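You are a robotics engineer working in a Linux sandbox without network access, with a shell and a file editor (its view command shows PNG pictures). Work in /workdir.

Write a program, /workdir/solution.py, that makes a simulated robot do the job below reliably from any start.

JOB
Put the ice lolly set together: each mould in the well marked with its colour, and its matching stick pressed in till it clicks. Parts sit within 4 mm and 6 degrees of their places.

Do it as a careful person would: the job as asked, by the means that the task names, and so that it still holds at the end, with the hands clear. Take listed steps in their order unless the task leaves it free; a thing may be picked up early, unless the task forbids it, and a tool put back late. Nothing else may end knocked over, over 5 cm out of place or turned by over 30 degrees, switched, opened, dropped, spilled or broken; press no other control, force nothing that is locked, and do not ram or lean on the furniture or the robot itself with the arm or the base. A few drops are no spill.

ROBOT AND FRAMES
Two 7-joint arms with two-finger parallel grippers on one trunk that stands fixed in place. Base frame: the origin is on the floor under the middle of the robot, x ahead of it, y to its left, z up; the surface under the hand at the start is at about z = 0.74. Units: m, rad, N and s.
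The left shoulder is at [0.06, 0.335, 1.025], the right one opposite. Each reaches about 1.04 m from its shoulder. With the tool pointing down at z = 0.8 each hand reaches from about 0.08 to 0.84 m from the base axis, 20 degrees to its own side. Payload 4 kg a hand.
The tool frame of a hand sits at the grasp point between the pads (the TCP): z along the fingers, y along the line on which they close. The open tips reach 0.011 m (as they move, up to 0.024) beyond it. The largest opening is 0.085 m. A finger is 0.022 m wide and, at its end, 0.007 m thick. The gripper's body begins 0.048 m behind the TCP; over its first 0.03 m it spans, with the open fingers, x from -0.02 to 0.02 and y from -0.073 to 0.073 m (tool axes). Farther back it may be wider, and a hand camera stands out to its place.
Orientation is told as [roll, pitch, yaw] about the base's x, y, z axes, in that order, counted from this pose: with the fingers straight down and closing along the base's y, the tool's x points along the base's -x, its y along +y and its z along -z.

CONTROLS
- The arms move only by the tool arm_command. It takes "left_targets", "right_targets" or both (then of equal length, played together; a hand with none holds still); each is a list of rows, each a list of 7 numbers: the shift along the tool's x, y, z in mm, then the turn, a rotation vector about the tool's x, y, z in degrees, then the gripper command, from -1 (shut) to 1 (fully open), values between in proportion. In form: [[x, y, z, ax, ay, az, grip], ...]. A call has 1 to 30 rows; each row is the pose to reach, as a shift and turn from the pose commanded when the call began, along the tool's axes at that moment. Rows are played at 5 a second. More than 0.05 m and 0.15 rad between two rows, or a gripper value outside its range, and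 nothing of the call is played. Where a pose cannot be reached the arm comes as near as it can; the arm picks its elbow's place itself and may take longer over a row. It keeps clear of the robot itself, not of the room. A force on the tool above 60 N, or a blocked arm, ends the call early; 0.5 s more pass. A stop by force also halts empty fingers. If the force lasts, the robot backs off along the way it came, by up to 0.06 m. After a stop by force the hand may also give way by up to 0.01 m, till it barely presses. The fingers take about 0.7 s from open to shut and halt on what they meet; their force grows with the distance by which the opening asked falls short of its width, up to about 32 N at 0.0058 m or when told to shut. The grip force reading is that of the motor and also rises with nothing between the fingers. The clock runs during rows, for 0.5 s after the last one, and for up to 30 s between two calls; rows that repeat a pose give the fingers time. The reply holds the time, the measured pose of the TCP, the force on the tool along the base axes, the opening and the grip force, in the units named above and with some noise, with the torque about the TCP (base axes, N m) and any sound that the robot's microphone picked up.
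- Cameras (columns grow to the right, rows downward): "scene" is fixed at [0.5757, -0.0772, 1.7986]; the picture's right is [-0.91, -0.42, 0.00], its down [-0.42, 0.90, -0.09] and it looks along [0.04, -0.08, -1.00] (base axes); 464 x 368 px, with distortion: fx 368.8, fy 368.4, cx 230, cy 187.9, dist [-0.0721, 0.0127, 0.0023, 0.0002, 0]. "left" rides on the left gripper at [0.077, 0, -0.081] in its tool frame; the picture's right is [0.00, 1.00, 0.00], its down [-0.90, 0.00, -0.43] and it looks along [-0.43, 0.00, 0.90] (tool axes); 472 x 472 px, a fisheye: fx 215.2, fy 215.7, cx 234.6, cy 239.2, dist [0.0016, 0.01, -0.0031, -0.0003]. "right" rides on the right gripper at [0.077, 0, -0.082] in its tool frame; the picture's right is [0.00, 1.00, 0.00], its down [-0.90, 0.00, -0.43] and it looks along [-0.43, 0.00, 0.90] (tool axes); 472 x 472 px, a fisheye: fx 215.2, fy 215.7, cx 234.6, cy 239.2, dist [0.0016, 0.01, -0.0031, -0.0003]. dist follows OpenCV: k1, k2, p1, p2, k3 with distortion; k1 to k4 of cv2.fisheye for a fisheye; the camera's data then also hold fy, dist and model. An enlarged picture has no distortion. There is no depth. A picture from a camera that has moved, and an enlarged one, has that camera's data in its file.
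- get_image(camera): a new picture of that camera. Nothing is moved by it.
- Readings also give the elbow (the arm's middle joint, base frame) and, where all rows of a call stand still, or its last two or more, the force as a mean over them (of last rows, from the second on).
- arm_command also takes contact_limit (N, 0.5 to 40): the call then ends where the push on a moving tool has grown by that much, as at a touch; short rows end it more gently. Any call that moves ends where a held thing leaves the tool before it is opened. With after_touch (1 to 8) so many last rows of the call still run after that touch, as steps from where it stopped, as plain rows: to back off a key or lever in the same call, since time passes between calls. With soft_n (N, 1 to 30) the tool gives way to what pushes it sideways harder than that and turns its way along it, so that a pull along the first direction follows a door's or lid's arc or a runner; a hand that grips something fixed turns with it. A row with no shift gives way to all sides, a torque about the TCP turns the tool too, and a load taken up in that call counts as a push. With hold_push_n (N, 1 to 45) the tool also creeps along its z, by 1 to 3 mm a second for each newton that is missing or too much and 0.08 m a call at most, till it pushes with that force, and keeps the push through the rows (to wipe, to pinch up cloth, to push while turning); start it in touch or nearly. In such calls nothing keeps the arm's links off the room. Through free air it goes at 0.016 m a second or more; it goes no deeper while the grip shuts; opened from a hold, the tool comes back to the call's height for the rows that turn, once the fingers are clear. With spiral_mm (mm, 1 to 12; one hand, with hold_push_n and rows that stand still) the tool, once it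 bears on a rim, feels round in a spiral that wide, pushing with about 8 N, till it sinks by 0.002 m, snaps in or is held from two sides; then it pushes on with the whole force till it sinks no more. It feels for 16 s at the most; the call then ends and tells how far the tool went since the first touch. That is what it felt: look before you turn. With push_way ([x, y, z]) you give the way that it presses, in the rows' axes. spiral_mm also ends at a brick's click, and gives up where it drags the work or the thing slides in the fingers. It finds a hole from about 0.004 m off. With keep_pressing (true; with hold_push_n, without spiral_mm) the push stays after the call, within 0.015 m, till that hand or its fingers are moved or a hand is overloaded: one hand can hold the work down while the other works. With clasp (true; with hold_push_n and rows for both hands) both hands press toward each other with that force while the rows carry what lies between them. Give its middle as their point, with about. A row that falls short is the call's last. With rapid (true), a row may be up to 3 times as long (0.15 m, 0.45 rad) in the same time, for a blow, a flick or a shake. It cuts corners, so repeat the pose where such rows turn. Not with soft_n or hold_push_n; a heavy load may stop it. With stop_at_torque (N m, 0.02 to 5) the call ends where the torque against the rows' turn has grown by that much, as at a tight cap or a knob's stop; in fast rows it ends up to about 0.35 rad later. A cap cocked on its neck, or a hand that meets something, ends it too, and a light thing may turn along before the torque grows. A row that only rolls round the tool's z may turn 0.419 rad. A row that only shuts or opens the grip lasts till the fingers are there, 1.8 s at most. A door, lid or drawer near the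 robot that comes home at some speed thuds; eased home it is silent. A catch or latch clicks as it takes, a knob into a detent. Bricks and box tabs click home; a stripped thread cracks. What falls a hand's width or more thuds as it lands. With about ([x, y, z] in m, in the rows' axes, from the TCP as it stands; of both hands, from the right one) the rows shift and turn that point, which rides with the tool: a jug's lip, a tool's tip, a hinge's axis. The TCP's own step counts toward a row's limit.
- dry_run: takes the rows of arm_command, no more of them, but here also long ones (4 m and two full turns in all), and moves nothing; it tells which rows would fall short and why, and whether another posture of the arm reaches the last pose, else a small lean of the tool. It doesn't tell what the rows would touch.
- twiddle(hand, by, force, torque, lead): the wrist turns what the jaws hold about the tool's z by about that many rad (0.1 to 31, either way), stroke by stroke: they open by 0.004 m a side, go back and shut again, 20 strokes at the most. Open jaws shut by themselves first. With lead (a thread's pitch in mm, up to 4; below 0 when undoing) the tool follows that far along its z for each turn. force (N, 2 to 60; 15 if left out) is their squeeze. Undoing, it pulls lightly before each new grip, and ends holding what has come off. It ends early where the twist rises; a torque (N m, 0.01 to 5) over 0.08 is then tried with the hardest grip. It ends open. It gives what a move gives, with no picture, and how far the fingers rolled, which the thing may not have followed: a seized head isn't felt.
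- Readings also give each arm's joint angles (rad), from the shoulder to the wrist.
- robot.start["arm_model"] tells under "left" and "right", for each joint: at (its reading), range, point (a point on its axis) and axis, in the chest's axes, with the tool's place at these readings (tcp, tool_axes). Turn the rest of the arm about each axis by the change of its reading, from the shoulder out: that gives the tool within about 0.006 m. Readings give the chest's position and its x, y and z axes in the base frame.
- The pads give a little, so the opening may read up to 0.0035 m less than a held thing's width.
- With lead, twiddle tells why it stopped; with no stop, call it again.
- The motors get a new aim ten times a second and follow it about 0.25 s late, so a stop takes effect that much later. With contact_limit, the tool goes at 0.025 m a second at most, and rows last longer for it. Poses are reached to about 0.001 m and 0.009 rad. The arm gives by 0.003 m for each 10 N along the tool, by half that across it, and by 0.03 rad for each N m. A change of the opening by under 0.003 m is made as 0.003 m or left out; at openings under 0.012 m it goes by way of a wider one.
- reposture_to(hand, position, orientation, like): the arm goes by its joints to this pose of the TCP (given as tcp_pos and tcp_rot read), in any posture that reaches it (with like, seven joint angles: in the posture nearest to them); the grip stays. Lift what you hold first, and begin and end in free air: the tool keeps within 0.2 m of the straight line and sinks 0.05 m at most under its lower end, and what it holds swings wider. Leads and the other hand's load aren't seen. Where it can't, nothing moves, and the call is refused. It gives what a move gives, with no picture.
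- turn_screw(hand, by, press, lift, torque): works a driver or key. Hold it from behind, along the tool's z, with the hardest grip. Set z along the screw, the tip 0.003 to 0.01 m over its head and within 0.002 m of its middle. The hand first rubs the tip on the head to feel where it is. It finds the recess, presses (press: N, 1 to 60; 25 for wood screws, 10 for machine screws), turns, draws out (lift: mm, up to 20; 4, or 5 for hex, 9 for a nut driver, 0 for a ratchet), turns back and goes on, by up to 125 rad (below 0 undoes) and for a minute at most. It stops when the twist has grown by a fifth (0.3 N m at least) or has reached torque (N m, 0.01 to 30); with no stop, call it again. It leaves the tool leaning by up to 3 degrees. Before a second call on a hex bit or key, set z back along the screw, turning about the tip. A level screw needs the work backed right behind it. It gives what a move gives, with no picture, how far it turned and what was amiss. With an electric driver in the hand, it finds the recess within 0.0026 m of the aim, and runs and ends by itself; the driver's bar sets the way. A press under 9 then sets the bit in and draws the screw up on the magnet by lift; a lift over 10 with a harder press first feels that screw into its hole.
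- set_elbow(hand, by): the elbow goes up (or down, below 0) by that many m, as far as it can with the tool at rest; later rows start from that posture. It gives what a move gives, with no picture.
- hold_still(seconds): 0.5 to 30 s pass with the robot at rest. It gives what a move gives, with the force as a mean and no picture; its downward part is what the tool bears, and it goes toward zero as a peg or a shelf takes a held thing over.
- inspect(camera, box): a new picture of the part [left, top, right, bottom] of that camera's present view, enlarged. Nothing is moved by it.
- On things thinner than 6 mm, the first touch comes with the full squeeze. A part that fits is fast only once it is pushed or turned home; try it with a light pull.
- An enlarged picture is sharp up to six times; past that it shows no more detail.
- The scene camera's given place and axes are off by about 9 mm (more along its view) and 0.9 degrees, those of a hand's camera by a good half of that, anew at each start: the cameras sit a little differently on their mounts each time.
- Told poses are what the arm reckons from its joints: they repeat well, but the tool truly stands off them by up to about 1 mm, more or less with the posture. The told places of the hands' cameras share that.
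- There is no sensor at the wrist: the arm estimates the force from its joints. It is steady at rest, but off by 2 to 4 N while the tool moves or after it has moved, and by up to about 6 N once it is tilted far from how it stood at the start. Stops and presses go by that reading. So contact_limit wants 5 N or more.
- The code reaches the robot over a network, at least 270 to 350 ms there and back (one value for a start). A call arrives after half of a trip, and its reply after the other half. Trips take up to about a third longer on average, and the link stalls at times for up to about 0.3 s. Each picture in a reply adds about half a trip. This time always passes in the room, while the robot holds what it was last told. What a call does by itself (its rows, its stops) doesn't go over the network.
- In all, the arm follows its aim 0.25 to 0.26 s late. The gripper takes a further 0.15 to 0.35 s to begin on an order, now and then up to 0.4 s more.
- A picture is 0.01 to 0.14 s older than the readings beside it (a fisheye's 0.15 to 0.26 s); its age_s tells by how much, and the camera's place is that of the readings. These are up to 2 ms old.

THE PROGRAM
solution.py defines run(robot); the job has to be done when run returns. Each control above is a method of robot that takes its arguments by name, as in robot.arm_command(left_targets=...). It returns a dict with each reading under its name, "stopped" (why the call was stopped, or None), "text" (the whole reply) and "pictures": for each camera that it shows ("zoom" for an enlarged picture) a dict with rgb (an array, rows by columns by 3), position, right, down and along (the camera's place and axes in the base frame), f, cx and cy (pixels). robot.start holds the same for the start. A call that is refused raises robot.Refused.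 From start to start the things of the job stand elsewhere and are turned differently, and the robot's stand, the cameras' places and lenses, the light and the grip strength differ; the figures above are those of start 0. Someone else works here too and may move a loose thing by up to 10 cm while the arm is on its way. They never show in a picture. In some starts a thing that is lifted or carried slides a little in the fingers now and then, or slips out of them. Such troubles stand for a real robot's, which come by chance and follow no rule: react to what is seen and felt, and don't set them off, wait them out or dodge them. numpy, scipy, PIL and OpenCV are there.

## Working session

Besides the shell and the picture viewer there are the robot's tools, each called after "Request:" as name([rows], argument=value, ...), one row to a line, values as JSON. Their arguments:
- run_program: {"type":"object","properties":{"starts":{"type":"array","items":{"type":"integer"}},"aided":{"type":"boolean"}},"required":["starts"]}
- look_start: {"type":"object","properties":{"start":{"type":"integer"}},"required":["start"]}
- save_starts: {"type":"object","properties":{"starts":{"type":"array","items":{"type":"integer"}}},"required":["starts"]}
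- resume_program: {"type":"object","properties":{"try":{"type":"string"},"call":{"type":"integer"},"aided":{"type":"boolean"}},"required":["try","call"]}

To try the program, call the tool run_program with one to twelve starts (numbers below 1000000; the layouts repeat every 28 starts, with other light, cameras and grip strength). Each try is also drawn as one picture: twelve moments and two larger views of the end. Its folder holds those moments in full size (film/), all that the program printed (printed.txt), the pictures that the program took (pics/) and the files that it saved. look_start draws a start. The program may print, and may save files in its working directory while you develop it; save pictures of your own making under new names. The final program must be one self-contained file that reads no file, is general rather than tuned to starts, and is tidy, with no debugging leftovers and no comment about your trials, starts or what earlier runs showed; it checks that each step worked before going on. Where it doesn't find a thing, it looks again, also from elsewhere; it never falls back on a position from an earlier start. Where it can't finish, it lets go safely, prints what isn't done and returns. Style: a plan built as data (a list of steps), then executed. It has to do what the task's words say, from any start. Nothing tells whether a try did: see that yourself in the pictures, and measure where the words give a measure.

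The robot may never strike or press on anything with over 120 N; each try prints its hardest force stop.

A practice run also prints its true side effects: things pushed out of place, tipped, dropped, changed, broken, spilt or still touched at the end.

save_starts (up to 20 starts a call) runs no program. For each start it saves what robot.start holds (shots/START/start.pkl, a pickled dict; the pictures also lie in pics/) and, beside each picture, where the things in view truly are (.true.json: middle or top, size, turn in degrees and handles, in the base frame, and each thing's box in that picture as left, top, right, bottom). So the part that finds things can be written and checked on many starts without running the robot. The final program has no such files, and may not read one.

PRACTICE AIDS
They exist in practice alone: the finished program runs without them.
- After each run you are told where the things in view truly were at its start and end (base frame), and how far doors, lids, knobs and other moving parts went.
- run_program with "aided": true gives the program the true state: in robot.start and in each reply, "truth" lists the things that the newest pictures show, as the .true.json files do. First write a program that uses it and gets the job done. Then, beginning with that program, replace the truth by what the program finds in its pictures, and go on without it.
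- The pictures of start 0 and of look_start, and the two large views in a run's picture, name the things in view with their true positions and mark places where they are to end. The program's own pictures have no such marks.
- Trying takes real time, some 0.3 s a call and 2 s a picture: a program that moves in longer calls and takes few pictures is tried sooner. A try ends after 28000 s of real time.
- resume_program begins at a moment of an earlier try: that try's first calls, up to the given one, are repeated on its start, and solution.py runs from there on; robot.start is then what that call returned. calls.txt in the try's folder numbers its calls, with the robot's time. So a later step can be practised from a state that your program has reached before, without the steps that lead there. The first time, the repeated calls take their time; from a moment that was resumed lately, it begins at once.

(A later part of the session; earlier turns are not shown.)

```bash
cd /workdir && cat src/d_view.py src/e_fit.py src/e_pattern.py src/e_search.py
```

```text
# ---------------------------------------------------------------- pictures

HUES = {"red": (-15, 13), "orange": (13, 30.5), "wood": (30.5, 42), "yellow": (42, 62),
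        "green": (95, 155), "blue": (200, 235), "purple": (255, 300)}
PAINT = {name: i + 1 for i, name in enumerate(HUES)}
GREY, UNSURE = 0, len(HUES) + 1


def grey_balance(rgb, guess=None):
    """Channel gains that make the table top grey."""
    pixels = cv2.blur(rgb.astype(np.float32), (5, 5))[::4, ::4].reshape(-1, 3)
    pixels = pixels[(pixels.min(axis=1) > 55) & (pixels.max(axis=1) < 235)]
    tint = np.ones(3) if guess is None else guess
    shares = pixels / pixels.mean(axis=1, keepdims=True)
    for width in (0.2, 0.1, 0.04) if guess is None else (0.04,):
        near = shares[np.abs(shares - tint).max(axis=1) < width]
        if len(near) > 300:
            tint = np.median(near, axis=0)
    return tint


def camera_pose(picture):
    axes = np.array([picture["right"], picture["down"], picture["along"]], float).T
    return frame(picture["position"], turn(turn_vector(axes)))


class View:
    """One picture with its camera, and each pixel sorted by colour."""

    def __init__(self, picture, camera, tint, mount=np.eye(4)):
        self.camera = camera
        self.told = camera_pose(picture)
        self.pose = self.told @ mount
        self.focus = np.array([picture["f"], picture.get("fy", picture["f"])])
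        self.middle = np.array([picture["cx"], picture["cy"]])
        self.model, self.dist = picture.get("model"), picture.get("dist")
        self.blinds = []
        self.rgb = picture["rgb"].astype(np.float32) / grey_balance(picture["rgb"], tint).astype(np.float32)
        hue, saturation, value = cv2.split(cv2.cvtColor(cv2.GaussianBlur(self.rgb, (0, 0), 0.8), cv2.COLOR_RGB2HSV))
        hue = (hue + 40) % 360 - 40
        self.value = value
        self.paint = np.where((saturation < 0.17) & (value > 50), GREY, UNSURE).astype(np.uint8)
        self.tone = np.zeros_like(self.paint)
        for name, (low, high) in HUES.items():
            self.tone[(saturation * value > 6) & (hue >= low) & (hue < high)] = PAINT[name]
        coloured = (self.tone > 0) & (saturation > np.where(hue < 70, 0.39, 0.27)) & (saturation * value > 9)
        self.paint[coloured] = self.tone[coloured]
        self.saturation = saturation

    def project(self, points, pose=None):
        pose = self.pose if pose is None else pose
        local = (points - pose[:3, 3]) @ pose[:3, :3]
        if self.model == "fisheye":
            radius = np.maximum(np.hypot(local[..., 0], local[..., 1]), 1e-9)
            angle = np.arctan2(radius, local[..., 2])
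            bent = angle * np.polyval([*self.dist[::-1], 1], np.minimum(angle, 1.3) ** 2)
            return local[..., :2] * (bent / radius)[..., None] * self.focus + self.middle
        flat = local[..., :2] / np.maximum(local[..., 2:], 1e-4)
        if self.dist is not None:
            k1, k2, p1, p2, k3 = self.dist
            x, y = flat[..., 0], flat[..., 1]
            r2 = np.minimum(x * x + y * y, 1.6)
            gain = 1 + r2 * (k1 + r2 * (k2 + r2 * k3))
            flat = np.stack([x * gain + 2 * p1 * x * y + p2 * (r2 + 2 * x * x),
                             y * gain + 2 * p2 * x * y + p1 * (r2 + 2 * y * y)], axis=-1)
        return flat * self.focus + self.middle

    def rays(self, pixels):
        flat = (np.asarray(pixels, float).reshape(-1, 2) - self.middle) / self.focus
        if self.model == "fisheye":
            bent = np.linalg.norm(flat, axis=1, keepdims=True)
            angle = bent
            for _ in range(4):
                angle = bent / np.polyval([*self.dist[::-1], 1], np.minimum(angle, 1.3) ** 2)
            local = np.c_[unit(flat) * np.sin(angle), np.cos(angle)]
        else:
            if self.dist is not None:
                flat = cv2.undistortPoints(flat[:, None], np.eye(3), np.array(self.dist, float))[:, 0]
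            local = unit(np.c_[flat, np.ones(len(flat))])
        return local @ self.pose[:3, :3].T

    def at_height(self, pixels, height):
        rays = self.rays(pixels)
        return self.pose[:3, 3] + rays * (height - self.pose[2, 3]) / np.minimum(rays[:, 2:], -1e-3)

    def inside(self, pixels, border=1):
        size = np.array(self.paint.shape[::-1])
        fits = np.all((pixels >= border) & (pixels <= size - 1 - border), axis=-1)
        if self.model == "fisheye":
            fits &= np.linalg.norm(pixels - self.middle, axis=-1) < size[0] / 2 - 4 - border
        return fits

    def index(self, pixels):
        spots = np.clip(np.rint(pixels), 0, np.array(self.paint.shape[::-1]) - 1).astype(int)
        return spots[..., 1], spots[..., 0]

    def paint_at(self, pixels):
        return np.where(self.inside(pixels), self.paint[self.index(pixels)], UNSURE)

    def strength(self, colour, pixels):
        index = self.index(pixels)
        return np.where(self.tone[index] == PAINT[colour], self.saturation[index], 0)

    def scale_at(self, point):
        """Pixels to a metre at a point."""
        return self.focus[0] / np.linalg.norm(point - self.pose[:3, 3])

    def covered_by(self, pieces):
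        """The pixels that some convex pieces cover, with a little rim."""
        mask = np.zeros_like(self.paint)
        for piece in pieces:
            corners = cv2.convexHull(np.rint(np.clip(self.project(piece), -2000, 2000)).astype(np.int32))
            cv2.fillConvexPoly(mask, corners, 1)
            cv2.polylines(mask, [corners], True, 1, int(3 + 0.002 * self.scale_at(piece[0])))
        return mask > 0

    def blobs(self, colour, least=12, without=()):
        """The pixel lists of the patches of one colour, but for what some convex pieces account for."""
        mask = cv2.medianBlur(((self.paint == PAINT[colour]) & ~self.covered_by(without)).astype(np.uint8), 3)
        count, index, stats, _ = cv2.connectedComponentsWithStats(mask)
        return [np.argwhere(index == i)[:, ::-1].astype(float) for i in range(1, count) if stats[i, 4] >= least]


def hidden(eye, points, boxes, margin=0.0):
    """Which points lie behind or inside one of the boxes (pose, half size), seen from the eye."""
    if not boxes:
        return np.zeros(len(points), bool)
    poses, halves = stacked(boxes)
    halves = halves[:, None] + margin
    start = (eye - poses[:, None, :3, 3]) @ poses[:, :3, :3]
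    way = (points - eye) @ poses[:, :3, :3]
    way[np.abs(way) < 1e-9] = 1e-9
    one, other = (-halves - start) / way, (halves - start) / way
    enter, leave = np.minimum(one, other).max(axis=2), np.maximum(one, other).min(axis=2)
    return ((enter < leave) & (enter < 1) & (enter > 0)).any(axis=0)


def outline(pieces, eye, spacing, twins=()):
    """Points on the silhouette of convex pieces, and the outward direction at each.

    Twins are other pieces of the same colour, against which no edge shows."""
    ahead = unit(np.mean([piece.mean(axis=0) for piece in pieces], axis=0) - eye)
    across = unit(np.cross(ahead, X if abs(ahead[0]) < 0.8 else Y))
    axes = np.array([across, np.cross(ahead, across), ahead])

    def flatten(points):
        local = (points - eye) @ axes.T
        return local[:, :2] / np.maximum(local[:, 2:], 1e-3)

    rims = []
    for piece in [*pieces, *twins]:
        rims.append(piece[cv2.convexHull(flatten(piece).astype(np.float32), returnPoints=False)[:, 0]])
    points, outward, owner = [], [], []
    for i, rim in enumerate(rims[:len(pieces)]):
        sides = np.roll(rim, -1, axis=0) - rim
        normals = np.cross(sides, unit(rim - eye))
        lengths = np.linalg.norm(normals, axis=1)
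        ends = np.cumsum(lengths)
        marks = np.arange(spacing / 2, ends[-1], spacing)
        side = np.searchsorted(ends, marks)
        points.append(rim[side] + sides[side] * (1 - (ends[side] - marks) / lengths[side])[:, None])
        outward.append(unit(normals[side]))
        owner.append(np.full(len(side), i))
    points, outward, owner = np.concatenate(points), np.concatenate(outward), np.concatenate(owner)
    free = np.ones(len(points), bool)
    probes = flatten(points + 0.0012 * outward)
    for i, rim in enumerate(rims):
        corners = flatten(rim)
        sides, offsets = np.roll(corners, -1, axis=0) - corners, probes[:, None] - corners
        covered = (sides[:, 0] * offsets[..., 1] - sides[:, 1] * offsets[..., 0] > 0).all(axis=1)
        free &= ~covered | (owner == i)
    return points[free], outward[free]


def find_edges(view, colour, points, outward, reach):
    """Where the colour really ends near each outline point: which were found, image normals, pixels."""
    pixels = view.project(points)
    normals = unit(view.project(points + 1e-4 * outward) - pixels)
    steps = np.arange(-np.ceil(reach) - 3, np.ceil(reach) + 4)
    own = view.strength(colour, pixels[:, None] + steps[:, None] * normals[:, None])
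    before, after = (own[:, :-5] + own[:, 1:-4]) / 2, (own[:, 4:-1] + own[:, 5:]) / 2
    half = (before + after) / 2
    ends = (before > 0.16) & (after < 0.45 * before) & (own[:, 2:-3] >= half) & (own[:, 3:-2] < half)
    places = steps[2:-3] + 0.5
    rough = pixels + places[np.argmin(np.where(ends, np.abs(places), 1e9), axis=1)][:, None] * normals
    fine = np.arange(-3.5, 3.01, 0.5)
    spots = (rough[:, None] + fine[:, None] * normals[:, None]).astype(np.float32)
    profile = cv2.remap(view.rgb, spots[..., 0], spots[..., 1], cv2.INTER_LINEAR)
    profile -= 0.85 * profile.mean(axis=2, keepdims=True)
    inner, outer = profile[:, :2].mean(axis=1), profile[:, -2:].mean(axis=1)
    contrast = np.maximum(np.sum((inner - outer) ** 2, axis=1), 1e-6)
    share = np.einsum("nsc,nc->ns", profile - outer[:, None], inner - outer) / contrast[:, None]
    edge = fine[0] - 0.25 + 0.5 * np.clip(2 * share - 0.5, 0, 1).sum(axis=1)
    found = ends.any(axis=1) & (contrast > 100) & view.inside(rough, 4)
    return found, normals, rough + edge[:, None] * normals


@dataclass
class Fit:
    """A pose and the length of its outline in sight, with the shares of that on edges and on bare ground."""
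    pose: np.ndarray
    seen: float
    agree: float
    bare: float

    def holds(self, agree=0.6, seen=0.06):
        return self.agree >= agree and self.seen >= seen

    def fails(self):
        return self.seen > 0.1 and (self.agree < 0.35 or self.bare > 0.12 and self.agree < 0.75)


def fit_pose(shapes, views, guess, spread, reach, others=(), axes=np.eye(3)):
    """Draws the pose of shapes (colour: convex pieces) to the edges in the views.

    Spread tells how far it may shift along and turn about the axes; other things may be in the way."""
    pose, basis = guess.copy(), np.kron(np.eye(2), axes)
    prior = basis @ np.diag(1 / np.asarray(spread, float) ** 2) @ basis.T
    blinds = [solid for thing in others for solid in thing.boxes()]
    twins = {colour: [piece for thing in others if thing.colour == colour for piece in thing.pieces()]
             for colour in shapes}
    for width in [reach, reach, 0.6 * reach, 0.35 * reach, min(0.002, reach), 0.0012, 0.0012]:
        normal, pull, seen, good, bare = np.zeros((6, 6)), np.zeros(6), 1e-9, 0.0, 0.0
        for view, (colour, pieces) in itertools.product(views, shapes.items()):
            eye, scale = view.pose[:3, 3], view.scale_at(pose[:3, 3])
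            spacing, pixels = max(0.002, 2 / scale), max(width * scale, 2.0)
            points, outward = outline([carry(pose, piece) for piece in pieces], eye, spacing, twins[colour])
            clear = view.inside(view.project(points), 5) & ~hidden(eye, points, [*view.blinds, *blinds])
            points, outward = points[clear], outward[clear]
            if len(points) == 0:
                continue
            found, normals, edges = find_edges(view, colour, points, outward, pixels)
            here = view.project(points)
            miss = np.sum(normals * (here - edges), axis=1)
            slope = np.stack([np.sum(normals * (view.project(points + 1e-5 * a) - here), axis=1)
                              for a in (X, Y, Z)], axis=1) / 1e-5
            jacobian = np.c_[slope, np.cross(points - pose[:3, 3], slope)]
            weight = found / (1 + (miss / (0.4 * pixels)) ** 2) / (0.8 + 0.0003 * scale) ** 2
            normal += jacobian.T @ (jacobian * weight[:, None])
            pull += jacobian.T @ (weight * miss)
            matched = found & (np.abs(miss) < max(1.2, 0.001 * scale))
            within = view.paint_at(here - 2 * normals)
            seen += spacing * np.sum(matched | np.isin(within, (GREY, UNSURE, PAINT[colour])))
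            good += spacing * np.sum(matched)
            bare += spacing * np.sum(~matched & (within == GREY))
        away = np.r_[pose[:3, 3] - guess[:3, 3], turn_vector(pose[:3, :3] @ guess[:3, :3].T)]
        step = -np.linalg.solve(normal + prior + 1e-3 * np.diag(np.diag(normal)), pull + prior @ away)
        pose = frame(pose[:3, 3] + step[:3], turn(step[3:]) @ pose[:3, :3])
    return Fit(pose, seen, good / seen, bare / seen)


# ---------------------------------------------------------------- finding the stand and the leaflet

PLATE = np.array([mm(x, y, 40) for x in (-109, -37.5, 37.5, 109) for y in (-55, -30, 3, 36, 59)]
                 + [mm(x, 59, 40) for x in (-75, 0, 75)])
PART_PAINTS = [PAINT[colour] for colour in COLOURS]


def pattern_poses(view, sites):
    """Level poses that lay two neighbouring sites on two colour patches of the view."""
    centres = [blob.mean(axis=0) for colour in COLOURS for blob in view.blobs(colour, 6)]
    poses = []
    for one, other in itertools.combinations(sites, 2) if centres else ():
        step = other - one
        if np.linalg.norm(step) > 0.105:
            continue
        first, second = view.at_height(centres, TABLE + one[2]), view.at_height(centres, TABLE + other[2])
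        steps = second - first[:, None]
        for a, b in np.argwhere(np.abs(np.linalg.norm(steps, axis=2) / np.linalg.norm(step) - 1) < 0.09):
            axes = turn((np.arctan2(steps[a, b, 1], steps[a, b, 0]) - np.arctan2(step[1], step[0])) * Z)
            poses.append(frame((first[a] + second[b] - axes @ (one + other)) / 2, axes))
    return np.reshape(poses, (-1, 4, 4))


def pixels_of(view, poses, points):
    """Where points (any shape by 3) that ride on each of the poses appear in the view."""
    placed = np.reshape(points, (-1, 3)) @ poses[:, :3, :3].transpose(0, 2, 1) + poses[:, None, :3, 3]
    return view.project(placed).reshape(len(poses), *np.shape(points)[:-1], 2)


def find_stand(views, known=None):
    """The stand's pose and the colour at each well, or None. Unless they are known, all six have to show."""
    best, found = 0, None
    for view in views:
        poses = pattern_poses(view, LABELS)
        paints = view.paint_at(pixels_of(view, poses, LABELS[:, None] + np.outer([-0.012, 0, 0.012], X)))
        paints = np.where((paints == paints[..., :1]).all(axis=2), paints[..., 0], UNSURE)
        if known is None:
            labels = sum((paints == paint).any(axis=1) for paint in PART_PAINTS)
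        else:
            labels = (paints == [PAINT[colour] for colour in known]).sum(axis=1)
        plate = pixels_of(view, poses, PLATE)
        white = np.where(view.paint_at(plate) == GREY, view.value[view.index(plate)], 0)
        wells = view.value[view.index(pixels_of(view, poses, WELLS))]
        for i in np.flatnonzero(labels >= (6 if known is None else 3)):
            brightest = np.percentile(white[i], 80) + 1
            score = labels[i] + 4 * np.mean(white[i] > 0.88 * brightest) - np.mean(wells[i] > 0.92 * brightest)
            if score > best and np.mean(white[i] > 0.88 * brightest) > (0.8 if known is None else 0.4):
                best = score
                found = poses[i], known or [COLOURS[PART_PAINTS.index(paint)] for paint in paints[i]]
    return found


def find_leaflet(views, colours):
    """The leaflet's pose, from its picture of the six wells, or None."""
    poses = np.concatenate([pattern_poses(view, PATCHES) for view in views])
    poses = poses[poses[:, 0, 1] > 0.8]
    spots = PATCHES[:, None] + np.outer([-0.011, 0, 0.011], X)
    wanted = np.array([PAINT[colour] for colour in colours])[:, None]
    shares = np.array([(view.paint_at(pixels_of(view, poses, spots)) == wanted).mean(axis=(1, 2)) for view in views])
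    if len(poses) == 0 or shares.max() < 0.7:
        return None
    scores = (shares ** 2).sum(axis=0)
    mean = poses[scores > 0.75 * scores.max()].mean(axis=0)
    return level(*mean[:2, 3], heading(mean))


def quad_middles(corners):
    """The centres of area of four-sided figures (n by 4 by 2), and their areas."""
    following = np.roll(corners, -1, axis=1)
    cross = corners[..., 0] * following[..., 1] - corners[..., 1] * following[..., 0]
    total = cross.sum(axis=1)
    return np.sum((corners + following) * cross[..., None], axis=1) / (3 * total[:, None]), np.abs(total) / 2


def whole_labels(view, stand, colours):
    """The labels that a view shows whole: their corners on the stand, and their middle pixels."""
    labels, middles = [], []
    for site, colour in zip(LABELS, colours):
        corners, place = view.project(carry(stand, LABEL + site)), carry(stand, site)
        area = quad_middles(corners[None])[1][0]
        for blob in view.blobs(colour) if area > 60 and view.inside(corners).all() else ():
            near = np.linalg.norm(view.at_height(blob.mean(axis=0), place[2]) - place) < 0.03
            convex = len(blob) > 0.97 * cv2.contourArea(cv2.convexHull(blob.astype(np.float32)))
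            if near and convex and 0.78 < len(blob) / area < 1.45:
                labels.append(LABEL + site)
                middles.append(blob.mean(axis=0))
    return np.array(labels), np.array(middles)


def find_mount(views, stand, colours):
    """How a camera sits on its hand, from its views of the stand's labels, and the stand's pose with it.

    Returns None if the views are too few or don't agree."""
    sightings = [(view, *whole_labels(view, stand, colours)) for view in views]
    sightings = [sighting for sighting in sightings if len(sighting[1]) >= 3]
    if len(sightings) < 3:
        return None
    spread = np.r_[[0.008] * 3, [0.015] * 3, 0.03, 0.03, 0.001, 0.001, 0.001, 0.1,
                   ([0.0002] * 3 + [0.0005] * 3) * len(sightings)]

    def misses(x):
        placed, result = stand @ nudge(x[6:12]), []
        for (view, labels, middles), sway in zip(sightings, x[12:].reshape(-1, 6)):
            corners = view.project(carry(placed, labels), view.told @ nudge(sway) @ nudge(x[:6]))
            result.append((quad_middles(corners)[0] - middles).ravel())
        return np.concatenate(result)

    x = np.zeros(len(spread))
    weights = np.ones_like(misses(x))
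    for _ in range(4):
        x = least_squares(lambda x: np.r_[weights * misses(x * spread), x], x).x
        weights = 1 / np.hypot(0.2, 0.7 * misses(x * spread))
    x *= spread
    return (nudge(x[:6]), stand @ nudge(x[6:12])) if np.median(np.abs(misses(x))) < 0.6 else None


# ---------------------------------------------------------------- finding parts and holders

COMPASS = np.array([[np.cos(angle), np.sin(angle)] for angle in np.arange(16) * np.pi / 8])
PATCH_AREAS = {"mould": (2e-4, 7e-3), "stick": (2e-4, 7e-3), "holder": (3e-3, 3e-2)}
LOOSE = (0.02, 0.02, 0.02, 0.4, 0.4, 0.4)
LYING = (0.015, 0.015, 0.0015, 0.04, 0.04, 0.25)
FLAT = (0.02, 0.02, 0.001, 0.002, 0.002, 0.2)
SEATED = (0.004, 0.004, 0.002, 0.025, 0.025, 0.05)


def orientations(kind):
    """The ways in which a thing of this kind may be turned, its usual ones more closely spaced."""
    yaws = many_turns(Z, np.arange(36) * np.pi / 18)
    if kind == "holder":
        return yaws[:18]
    steps = np.arange(160) + 0.5
    tilts = many_turns(Z, 2.39996 * steps) @ many_turns(X, np.arccos(1 - steps / 80))
    any_way = (tilts[:, None] @ many_turns(Z, np.arange(8) * np.pi / 8)).reshape(-1, 3, 3)
    return np.concatenate([*(yaws @ rest[:3, :3] for rest in RESTS[kind]), any_way])


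def twin_gap(a, b):
    """Distance and angle between two poses of a thing that looks the same after half a turn."""
    return min(gap(a, b), gap(a, b @ HALF_TURN), key=lambda both: both[1])


def over_table(point):
    return 0.2 < point[0] < 1.0 and -0.98 < point[1] < 0.68 and TABLE - 0.008 < point[2] < TABLE + 0.17


def patches(views, kind, colour, others):
    """The colour patches (view, pixels, sight line) that may be such a thing and are none of the others."""
    known = [piece for thing in others if thing.colour == colour for piece in thing.pieces()]
    printed = [solid for thing in others if thing.kind == "leaflet" for solid in thing.boxes()]
    labels = [label for thing in others if thing.kind == "stand" for label in carry(thing.pose, LABELS)]
    least, most = PATCH_AREAS[kind]
    result = []
    for view in views:
        for blob in view.blobs(colour, without=known):
            middle = (blob.min(axis=0) + blob.max(axis=0)) / 2
            point = view.at_height(middle, TABLE + 0.04)[0]
            if (over_table(point) and least < len(blob) / view.scale_at(point) ** 2 < most
                    and not hidden(view.pose[:3, 3], point[None], printed)[0]
                    and all(np.linalg.norm(point - label) > 0.008 for label in labels)):
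                result.append((view, blob, view.rays(middle)[0]))
    return result


def meetings(found):
    """Points where the sight lines of patches from several views meet, each with its patches, best first."""
    eyes, rays = np.array([view.pose[:3, 3] for view, _, _ in found]), np.array([ray for _, _, ray in found])
    across = np.eye(3) - rays[:, :, None] * rays[:, None]
    result = []
    for pair in map(list, itertools.combinations(range(len(found)), 2)):
        if abs(rays[pair[0]] @ rays[pair[1]]) > 0.99 or np.linalg.norm(eyes[pair[0]] - eyes[pair[1]]) < 0.03:
            continue
        point = np.linalg.solve(across[pair].sum(axis=0), np.einsum("nij,nj->i", across[pair], eyes[pair]))
        misses = np.linalg.norm(np.einsum("nij,nj->ni", across, point - eyes), axis=1)
        if over_table(point) and misses[pair].max() < 0.016:
            members = np.flatnonzero(misses < 0.022)
            result.append((np.sum(0.03 - misses[members]), point, [found[i] for i in members]))
    distinct = []
    for _, point, members in sorted(result, key=lambda entry: -entry[0]):
        if all(np.linalg.norm(point - other) > 0.035 for other, _ in distinct):
            distinct.append((point, sorted(members, key=lambda patch: -len(patch[1]))[:4]))
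    return distinct


def likely_poses(kind, point, members, count=4):
    """The poses near a point whose extents match those of the patches best, each with its mean miss."""
    corners = np.concatenate(PIECES[kind])
    middle = (corners.min(axis=0) + corners.max(axis=0)) / 2
    turns = orientations(kind)
    placed = (corners[ConvexHull(corners).vertices] - middle) @ turns.transpose(0, 2, 1) + point
    slopes, misses = [], []
    for view, blob, _ in members:
        scale = view.scale_at(point)
        slopes.append(COMPASS @ (view.project(point + 1e-3 * np.eye(3)) - view.project(point)).T / 1e-3 / scale)
        misses.append(((blob @ COMPASS.T).max(axis=0) - (view.project(placed) @ COMPASS.T).max(axis=1)) / scale)
    slopes, misses = np.vstack(slopes), np.hstack(misses)
    weights = np.ones_like(misses)
    for _ in range(4):
        normal = np.einsum("hm,mi,mj->hij", weights, slopes, slopes) + 1e-3 * np.eye(3)
        shifts = np.linalg.solve(normal, ((weights * misses) @ slopes)[..., None])[..., 0]
        left = np.abs(misses - shifts @ slopes.T)
        weights = 1 / (1 + (left / 0.003) ** 2)
    sunk = np.maximum(0, TABLE - 0.004 - placed[..., 2].min(axis=1) - shifts[:, 2])
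    costs = np.minimum(left, 0.008).mean(axis=1) + 0.2 * sunk
    chosen = []
    for i in np.argsort(costs)[:80]:
        pose = frame(point + shifts[i] - turns[i] @ middle, turns[i])
        if len(chosen) < count and all(twin_gap(pose, other)[1] > 0.4 for _, other in chosen):
            chosen.append((costs[i], pose))
    return chosen


def search(kinds, colour, views, others):
    """The best match (kind, fit) for a thing of one colour that is none of the others, or None."""
    found = patches(views, kinds[0], colour, others)
    best = None
    for point, members in meetings(found)[:6] if found else ():
        guesses = [(cost, kind, pose) for kind in kinds for cost, pose in likely_poses(kind, point, members)]
        for cost, kind, pose in sorted(guesses, key=lambda guess: guess[0]):
            if cost > 0.006:
                break
            if kind == "holder":
                pose[2, 3] = TABLE
            fit = fit_pose({colour: PIECES[kind]}, [view for view, _, _ in members], pose,
                           FLAT if kind == "holder" else LOOSE, 0.008, others)
            above = min(carry(fit.pose, piece)[:, 2].min() for piece in PIECES[kind]) > TABLE - 0.005
            needed = best[1].agree if best else 0.45 if kind == "holder" else 0.62
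            if above and fit.holds(needed, 0.2) and not fit.fails():
                best = kind, fit
                if fit.agree > 0.9:
                    return best
    return best
```

```bash
cd /workdir && ls runs/011_start0 | head -20; cat runs/011_start0/printed.txt | head -40; wc runs/011_start0/log.txt; sed -n 1,150p runs/011_start0/log.txt | cut -c1-170
```

```text
calls.txt
film
film.png
log.txt
pics
printed.txt
rec.pkl
solution.py
seat stick purple: the purple mould is not where it was
seat stick purple: the purple mould is not in its well
seat stick blue: the purple stick is not where it was
seat stick blue: the blue mould is not to be seen where it was
seat stick blue: the blue mould is not in its well
seat stick green: the wood holder is not where it was
seat stick yellow: the blue stick is not where it was
seat stick yellow: the yellow mould is not to be seen where it was
seat stick yellow: the yellow mould is not in its well
seat stick orange: the wood holder is not where it was
seat stick orange: the stand is not where it was
seat stick orange: the stand is nowhere to be seen
seat stick orange: the stand is nowhere to be seen
Traceback (most recent call last):
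  File "solution.py", line 1764, in run
    try: _run(rec)
         ~~~~^^^^^
  File "solution.py", line 1722, in run
    execute(job, assembly_plan(job))
    ~~~~~~~^^^^^^^^^^^^^^^^^^^^^^^^^
  File "solution.py", line 1701, in execute
    getattr(job, step[0])(*step[1:])
    ~~~~~~~~~~~~~~~~~~~~~^^^^^^^^^^^
  File "solution.py", line 1643, in seat
    self.put_aside()
    ~~~~~~~~~~~~~~^^
  File "solution.py", line 1633, in put_aside
    move = load and self.planner.next_move(load.part, load, places=("table",))
                    ~~~~~~~~~~~~~~~~~~~~~~^^^^^^^^^^^^^^^^^^^^^^^^^^^^^^^^^^^^
  File "solution.py", line 1339, in next_move
    poses = np.array([pose @ twin for pose in find() for twin in (np.eye(4), HALF_TURN)])
                      ~~~~~^~~~~~
ValueError: matmul: Input operand 0 does not have enough dimensions (has 0, gufunc core with signature (n?,k),(k,m?)->(n?,m?) requires 1)
calls 1352 cpu 74
  175  2788 14137 runs/011_start0/log.txt
[60] MOVE purple mould False right 50/-25 seat [ 0.385 -0.156] 0.4161 224.6000
[67] measure purple mould seen 0.22 agree 0.94 bare 0.01 d [-0.4  0.4  0.6] r [-0.1  0.1 -0.5]
[69] measure purple mould seen 0.23 agree 0.96 bare 0.00 d [-0.1 -0.  -0. ] r [ 0.1 -0.1 -0.1]
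[72] grip 0.0497 0.0495 [0.0012 0.0066] None
[74] in hand purple mould seen 0.22 agree 0.89 bare 0.00 d [-0.8 -0.6 -1.1] r [ 0.3 -0.3 -0.4]
[74] MOVE purple mould True right 50/-25 seat [ 0.385 -0.156] 0.4161 252.7000
[79] in hand purple mould seen 0.21 agree 0.92 bare 0.02 d [ 1.3  0.5 -0.2] r [-0.4 -0.3  0.4]
[80] measure stand seen 0.58 agree 0.99 bare 0.00 d [ 0.2 -0.1 -0.3] r [ 0.  -0.  -0.2]
[82] in hand purple mould seen 0.22 agree 0.88 bare 0.04 d [-0.6  0.1  0.2] r [ 0.2 -0.  -0. ]
[83] measure stand seen 0.55 agree 0.99 bare 0.01 d [-0.2  0.2  0.4] r [ 0. -0.  0.]
[86] lower 0.1 [-1.6, -0.2, 1.5] True 
[90] measure purple mould seen 0.13 agree 0.98 bare 0.02 d [ 0.3 -1.2 -0.3] r [-0.2  0.1 -0. ]
[90] MOVE blue mould False right 26/-25 seat [ 0.452 -0.188] 0.4804 280.9000
[95] measure blue mould seen 0.20 agree 1.00 bare 0.00 d [0.3 1.4 0.1] r [-0.2  1.5 -1.6]
[97] measure blue mould seen 0.20 agree 0.99 bare 0.00 d [ 0.1 -0.3  0.3] r [-0.  0. -0.]
[100] grip 0.0256 0.0256 [0.0011 0.0042] None
[102] in hand blue mould seen 0.19 agree 0.95 bare 0.00 d [ 0.3 -0.3  0.8] r [0.3 0.2 0.2]
[102] MOVE blue mould True right 26/-25 seat [ 0.452 -0.188] 0.4804 304.7000
[106] in hand blue mould seen 0.17 agree 0.91 bare 0.05 d [ 0.6  1.1 -0.1] r [-0.1 -0.3 -0.2]
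[107] measure stand seen 0.51 agree 1.00 bare 0.00 d [ 0.4  0.3 -0.1] r [ 0.  0. -0.]
[109] in hand blue mould seen 0.17 agree 0.92 bare 0.01 d [-0.4 -0.1  0.6] r [ 0.3 -0.   0. ]
[110] measure stand seen 0.47 agree 0.99 bare 0.01 d [-0.3 -0.1  0.4] r [0. 0. 0.]
[113] lower 0.5 [-1.0, 1.3, 0.4] True 
[117] measure blue mould seen 0.14 agree 0.99 bare 0.01 d [ 0.9 -0.5 -0.7] r [ 0.4  0.4 -0.2]
[117] MOVE green mould False right 26/-25 seat [ 0.52  -0.221] 0.3504 327.8000
[121] measure green mould seen 0.20 agree 0.91 bare 0.06 d [0.5 1.2 0.7] r [-1.3  0.9  0.3]
[123] measure green mould seen 0.20 agree 0.94 bare 0.01 d [-0.4  0.1  0.3] r [-0.1  0.1  0. ]
[126] grip 0.0256 0.0256 [0.0003 0.0053] None
[128] in hand green mould seen 0.19 agree 0.95 bare 0.00 d [ 0.8 -0.4 -0. ] r [-0.1  0.6  0.3]
[128] MOVE green mould True right 26/-25 seat [ 0.52  -0.221] 0.3504 351.9000
[134] in hand green mould seen 0.18 agree 0.88 bare 0.08 d [1.3 1.2 0.1] r [-0.1 -0.3 -0.4]
[135] measure stand seen 0.50 agree 1.00 bare 0.00 d [ 0.4  0.4 -0.6] r [-0.  0. -0.]
[137] in hand green mould seen 0.18 agree 0.89 bare 0.05 d [-0.2 -0.3  0.4] r [ 0.1  0.  -0. ]
[138] measure stand seen 0.45 agree 0.95 bare 0.00 d [-0.2 -0.4  0.1] r [0. 0. 0.]
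[141] lower 0.7 [-0.5, 2.4, 1.4] True 
[145] measure green mould seen 0.14 agree 0.94 bare 0.03 d [ 1.3 -0.4 -0.7] r [0.1 0.4 0. ]
[145] MOVE yellow mould False right 26/-25 seat [ 0.414 -0.096] 0.1429 383.1000
[149] measure yellow mould seen 0.20 agree 0.99 bare 0.00 d [ 0.5  0.6 -0. ] r [0.4 1.3 0.5]
[151] measure yellow mould seen 0.20 agree 1.00 bare 0.00 d [-0.1 -0.1  0. ] r [ 0.  0. -0.]
[154] grip 0.0256 0.0256 [0.0006 0.0039] None
[156] in hand yellow mould seen 0.18 agree 0.94 bare 0.00 d [0.  0.6 0.2] r [-0.7  0.1  0.1]
[156] MOVE yellow mould True right 26/-25 seat [ 0.414 -0.096] 0.1429 400.3000
[160] in hand yellow mould seen 0.17 agree 0.80 bare 0.00 d [ 0.1 -0.2 -0.4] r [-0.2 -0.2 -0. ]
[161] measure stand seen 0.25 agree 1.00 bare 0.00 d [ 0.1 -0.   0.4] r [0.  0.  0.1]
[163] in hand yellow mould seen 0.16 agree 0.93 bare 0.00 d [ 0.5 -0.1  0.6] r [0.5 0.5 0. ]
[164] measure stand seen 0.20 agree 1.00 bare 0.00 d [ 0.1 -0.1  0. ] r [-0. -0. -0.]
[167] lower 0.4 [-0.7, 1.8, 0.9] True 
[171] measure yellow mould seen 0.13 agree 0.97 bare 0.00 d [ 0.7  0.1 -0.7] r [-0.2  0.3  0. ]
[171] MOVE orange mould False right 26/-25 seat [ 0.482 -0.129] 0.1212 422.0000
[175] measure orange mould seen 0.20 agree 1.00 bare 0.00 d [0.  0.8 0.6] r [0.2 1.1 0.9]
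[177] measure orange mould seen 0.20 agree 0.99 bare 0.00 d [ 0.3 -0.1 -0.1] r [ 0.  0. -0.]
[180] grip 0.0256 0.0256 [0.0006 0.0077] None
[182] in hand orange mould seen 0.18 agree 0.94 bare 0.00 d [-0.2  1.  -0.9] r [-0.9  0.3  0.2]
[182] MOVE orange mould True right 26/-25 seat [ 0.482 -0.129] 0.1212 439.5000
[186] in hand orange mould seen 0.18 agree 0.92 bare 0.00 d [-0.2 -0.1  0.4] r [ 0.  -0.2 -0. ]
[187] measure stand seen 0.43 agree 0.97 bare 0.00 d [-0.4  0.2 -0.5] r [ 0.   0.  -0.1]
[189] in hand orange mould seen 0.18 agree 0.94 bare 0.00 d [0.4 0.1 0.1] r [ 0.2  0.2 -0.1]
[190] measure stand seen 0.33 agree 0.99 bare 0.00 d [0.1 0.1 0.1] r [0. 0. 0.]
[193] lower 0.9 [-1.0, 1.4, 0.7] True 
[197] measure orange mould seen 0.14 agree 0.97 bare 0.00 d [ 0.2 -0.8 -0.6] r [ 0.6  0.2 -0.2]
[197] MOVE red mould False right 26/-25 seat [ 0.549 -0.161] 0.2240 461.2000
[201] measure red mould seen 0.20 agree 0.99 bare 0.00 d [ 0.4  0.7 -0.7] r [ 1.2  1.2 -1.3]
[203] measure red mould seen 0.20 agree 1.00 bare 0.00 d [0.  0.4 0.3] r [ 0. -0. -0.]
[206] grip 0.0256 0.0256 [0.0003 0.003 ] None
[208] in hand red mould seen 0.18 agree 0.96 bare 0.00 d [-0.1 -0.4  0.1] r [0.3 0.4 0.2]
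[208] MOVE red mould True right 26/-25 seat [ 0.549 -0.161] 0.2240 480.0000
[212] in hand red mould seen 0.18 agree 0.94 bare 0.00 d [-0.   0.7 -0.1] r [-0.1 -0.4 -0. ]
[213] measure stand seen 0.46 agree 0.99 bare 0.01 d [0.1 0.2 0.1] r [ 0.   0.  -0.1]
[215] in hand red mould seen 0.18 agree 0.94 bare 0.02 d [ 0.6 -0.2  0.3] r [ 0.2  0.2 -0.1]
[216] measure stand seen 0.39 agree 0.91 bare 0.00 d [ 0.1 -0.3 -0.2] r [0. 0. 0.]
[219] lower 1.0 [-1.0, 1.9, 0.8] True 
[223] measure red mould seen 0.14 agree 0.99 bare 0.01 d [ 0.7 -0.4 -1. ] r [ 0.4 -0.2 -0.2]
[223] MOVE purple stick False left 28/-75 seat [ 0.386 -0.156] 2.6886 502.2000
[230] measure purple stick seen 0.32 agree 0.97 bare 0.00 d [-0.   0.6  0.3] r [0.3 0.1 0.4]
[232] measure purple stick seen 0.31 agree 0.99 bare 0.00 d [-0.1 -0.1  0.2] r [-0.   0.2 -0.1]
[235] grip 0.0281 0.0280 [0.0007 0.0108] None
[237] in hand purple stick seen 0.31 agree 0.88 bare 0.00 d [0.5 0.4 0.3] r [ 0.  -0.3  0.8]
[237] MOVE purple stick True left 28/-75 seat [ 0.386 -0.156] 2.6886 545.2000
[241] in hand purple stick seen 0.31 agree 0.86 bare 0.00 d [ 0.4  0.8 -0.9] r [-0.1 -0.1  1. ]
[242] measure purple mould seen 0.14 agree 1.00 bare 0.00 d [-1.  -0.5 -1. ] r [0.4 0.4 2.7]
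[244] in hand purple stick seen 0.30 agree 0.82 bare 0.00 d [-0.1 -0.1  0.2] r [ 0.  -0.1 -0.2]
[245] measure purple mould seen 0.13 agree 1.00 bare 0.00 d [0.1 0.  0.2] r [ 0.3 -0.3  0.2]
[249] in hand purple stick seen 0.30 agree 0.53 bare 0.05 d [-0.  -0.1 -0.3] r [ 0.2 -0.1  0.2]
[257] in hand purple stick seen 0.30 agree 0.60 bare 0.00 d [-0.1  0.3 -0.7] r [ 0.4 -0.4  0.3]
[260] lower 0.0 [-1.5, -1.6, 2.5] False 
[263] MOVE purple stick False left 28/-66 seat [ 0.385 -0.156] 0.9382 595.6000
[267] measure purple stick seen 0.30 agree 0.66 bare 0.00 d [ 7.1 -4.1  0.2] r [ 9.8 17.3  0.3]
[269] measure purple stick seen 0.31 agree 0.69 bare 0.01 d [ 0.8 -0.   1.6] r [-0.5 -1.7  0.1]
[270] MOVE purple stick False left 28/-50 seat [ 0.385 -0.156] 0.2525 606.0000
[274] measure purple stick seen 0.30 agree 0.69 bare 0.00 d [-1.1  0.2 -1.3] r [ 1.   2.5 -0.1]
[276] measure purple stick seen 0.30 agree 0.68 bare 0.00 d [ 0.4 -0.3 -0.6] r [-0.1  0.2 -0. ]
[279] grip 0.0281 0.0280 [0.0007 0.0024] None
[281] in hand purple stick seen 0.30 agree 0.54 bare 0.05 d [-0.1  0.5 -0.4] r [0.2 0.1 0. ]
[281] MOVE purple stick True left 28/-50 seat [ 0.385 -0.156] 0.2525 622.8000
[286] >>>> seat stick purple: the purple mould is not where it was
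[374] >>>> seat stick purple: the purple mould is not in its well
[380] in hand purple stick seen 0.30 agree 0.51 bare 0.13 d [ 0.4  0.1 -1. ] r [ 1.1  2.  -0. ]
[383] lower 1.1 [-0.5, -0.8, 4.0] False 
[386] MOVE blue stick False right 28/-90 table [ 0.68 -0.02] 4.4672 1011.4000
[393] >>>> seat stick blue: the purple stick is not where it was
[403] MOVE blue stick False right 28/-106 table [ 0.68 -0.05] 4.1185 1062.9000
[407] measure blue stick seen 0.30 agree 0.99 bare 0.00 d [-0.5  0.9  0.5] r [-0.2  0.  -0.1]
[409] measure blue stick seen 0.31 agree 0.99 bare 0.00 d [-0.2  0.3  0.4] r [0.1 0.1 0. ]
[412] grip 0.0281 0.0280 [0.0007 0.0082] None
[414] in hand blue stick seen 0.29 agree 0.93 bare 0.00 d [-0.2 -0.2 -0.4] r [-0.   0.1  1.1]
[414] MOVE blue stick True right 28/-106 table [ 0.68 -0.05] 4.1185 1086.2000
[418] in hand blue stick seen 0.29 agree 0.92 bare 0.00 d [ 1.7  0.4 -0.5] r [ 0.1  0.  -0. ]
[421] lower -0.5 [-2.1, -0.5, 3.5] False 
[424] MOVE blue stick False left 28/-50 seat [ 0.454 -0.189] 0.3426 1109.5000
[430] measure blue stick seen 0.30 agree 0.99 bare 0.00 d [-0.3  0.2 -0.4] r [-0.3 -0.1  0.4]
[432] measure blue stick seen 0.30 agree 0.99 bare 0.00 d [0.  0.3 0.3] r [ 0.  -0.1  0. ]
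[435] grip 0.0281 0.0280 [0.0005 0.004 ] None
[437] in hand blue stick seen 0.31 agree 0.86 bare 0.03 d [ 0.5 -0.   0.1] r [ 0.  -0.  -0.7]
[437] MOVE blue stick True left 28/-50 seat [ 0.454 -0.189] 0.3426 1138.1000
[441] in hand blue stick seen 0.31 agree 0.90 bare 0.00 d [ 0.9  0.8 -0.2] r [-0.3  0.   0. ]
[442] measure blue mould seen 0.13 agree 0.98 bare 0.00 d [-0.5  0.1 -0.2] r [-0.5  0.4  0.7]
[444] in hand blue stick seen 0.31 agree 0.91 bare 0.00 d [-0.3 -0.4 -0.2] r [ 0.1 -0.1 -0. ]
[445] measure blue mould seen 0.13 agree 0.99 bare 0.00 d [-0.1  0.  -0.1] r [-0.2  0.1  0.1]
[449] in hand blue stick seen 0.31 agree 0.66 bare 0.00 d [ 0.1  0.3 -0. ] r [-0.1  0.1 -0.2]
[450] measure blue mould seen 0.12 agree 0.58 bare 0.07 d [ -7.1 -11.7   4.6] r [-0.3  0.7 -0. ]
[452] in hand blue stick seen 0.31 agree 0.66 bare 0.00 d [ 0.2 -0.1  0.3] r [-0.  -0.   0.1]
[453] >>>> seat stick blue: the blue mould is not to be seen where it was
[585] >>>> seat stick blue: the blue mould is not in its well
[591] in hand blue stick seen 0.30 agree 0.62 bare 0.00 d [-0.3  0.7 -2.2] r [-2.4  1.1  0.3]
[594] lower -0.1 [-2.2, -1.5, 2.8] True 
[597] MOVE green stick False right 28/-75 seat [ 0.521 -0.219] 1.6241 1654.0000
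[602] >>>> seat stick green: the wood holder is not where it was
[646] MOVE green stick False right 28/-75 seat [ 0.521 -0.22 ] 1.9781 1845.1000
[650] measure green stick seen 0.31 agree 1.00 bare 0.00 d [0.1 0.2 0.9] r [-0.7 -0.4  0.1]
[652] measure green stick seen 0.31 agree 0.99 bare 0.00 d [ 0.1  0.2 -0.3] r [-0.1 -0.2  0.1]
[655] grip 0.0281 0.0280 [0.0006 0.0039] None
[657] in hand green stick seen 0.30 agree 0.92 bare 0.00 d [ 0.4 -0.6 -0.5] r [ 0.2 -0.4 -1.3]
[657] MOVE green stick True right 28/-75 seat [ 0.521 -0.22 ] 1.9781 1874.6000
[662] in hand green stick seen 0.31 agree 0.94 bare 0.00 d [-0.5  0.7 -0.4] r [ 0.  -0.1  0.5]
[663] measure green mould seen 0.13 agree 0.98 bare 0.00 d [-0.   0.8  0.4] r [ 1.2 -0.8 -0.2]
[665] in hand green stick seen 0.30 agree 0.96 bare 0.00 d [0.4 0.2 0. ] r [-0. -0.  0.]
[666] measure green mould seen 0.14 agree 1.00 bare 0.00 d [ 0.1 -0.2  0.4] r [ 0.2 -0.3 -0.1]
[669] lower 0.9 [-3.4, 4.5, -0.3] True snap
[673] measure green stick seen 0.15 agree 1.00 bare 0.00 d [-1.7 -3.  -0.3] r [-0.3  0.3 -0.3]
[673] MOVE yellow stick False right 12/-150 table [ 0.68 -0.02] 6.4314 1904.0000
[679] measure yellow stick seen 0.18 agree 0.99 bare 0.00 d [-0.9 -0.2  0.7] r [ 0.1 -0.5  0.8]
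[681] measure yellow stick seen 0.16 agree 1.00 bare 0.00 d [ 0.2 -0.5 -0.1] r [0.1 0.6 2.2]
[684] grip 0.0119 0.0120 [0.0008 0.0043] None
[686] in hand yellow stick seen 0.11 agree 1.00 bare 0.00 d [0.5 0.4 0.2] r [-1.3 -0.4 -0.7]
[686] MOVE yellow stick True right 12/-150 table [ 0.68 -0.02] 6.4314 1927.0000
[689] >>>> seat stick yellow: the blue stick is not where it was
[701] MOVE yellow stick True right 12/-151 table [ 0.68 -0.02] 3.4502 1962.0000
[707] in hand yellow stick seen 0.11 agree 0.98 bare 0.00 d [ 0.2 -0.7 -0.4] r [-0.1  0.1 -0.1]
[710] lower -0.6 [-3.4, 1.6, 4.3] False 
[713] MOVE yellow stick False left 28/-50 seat [ 0.415 -0.096] 0.6143 1994.9000
```

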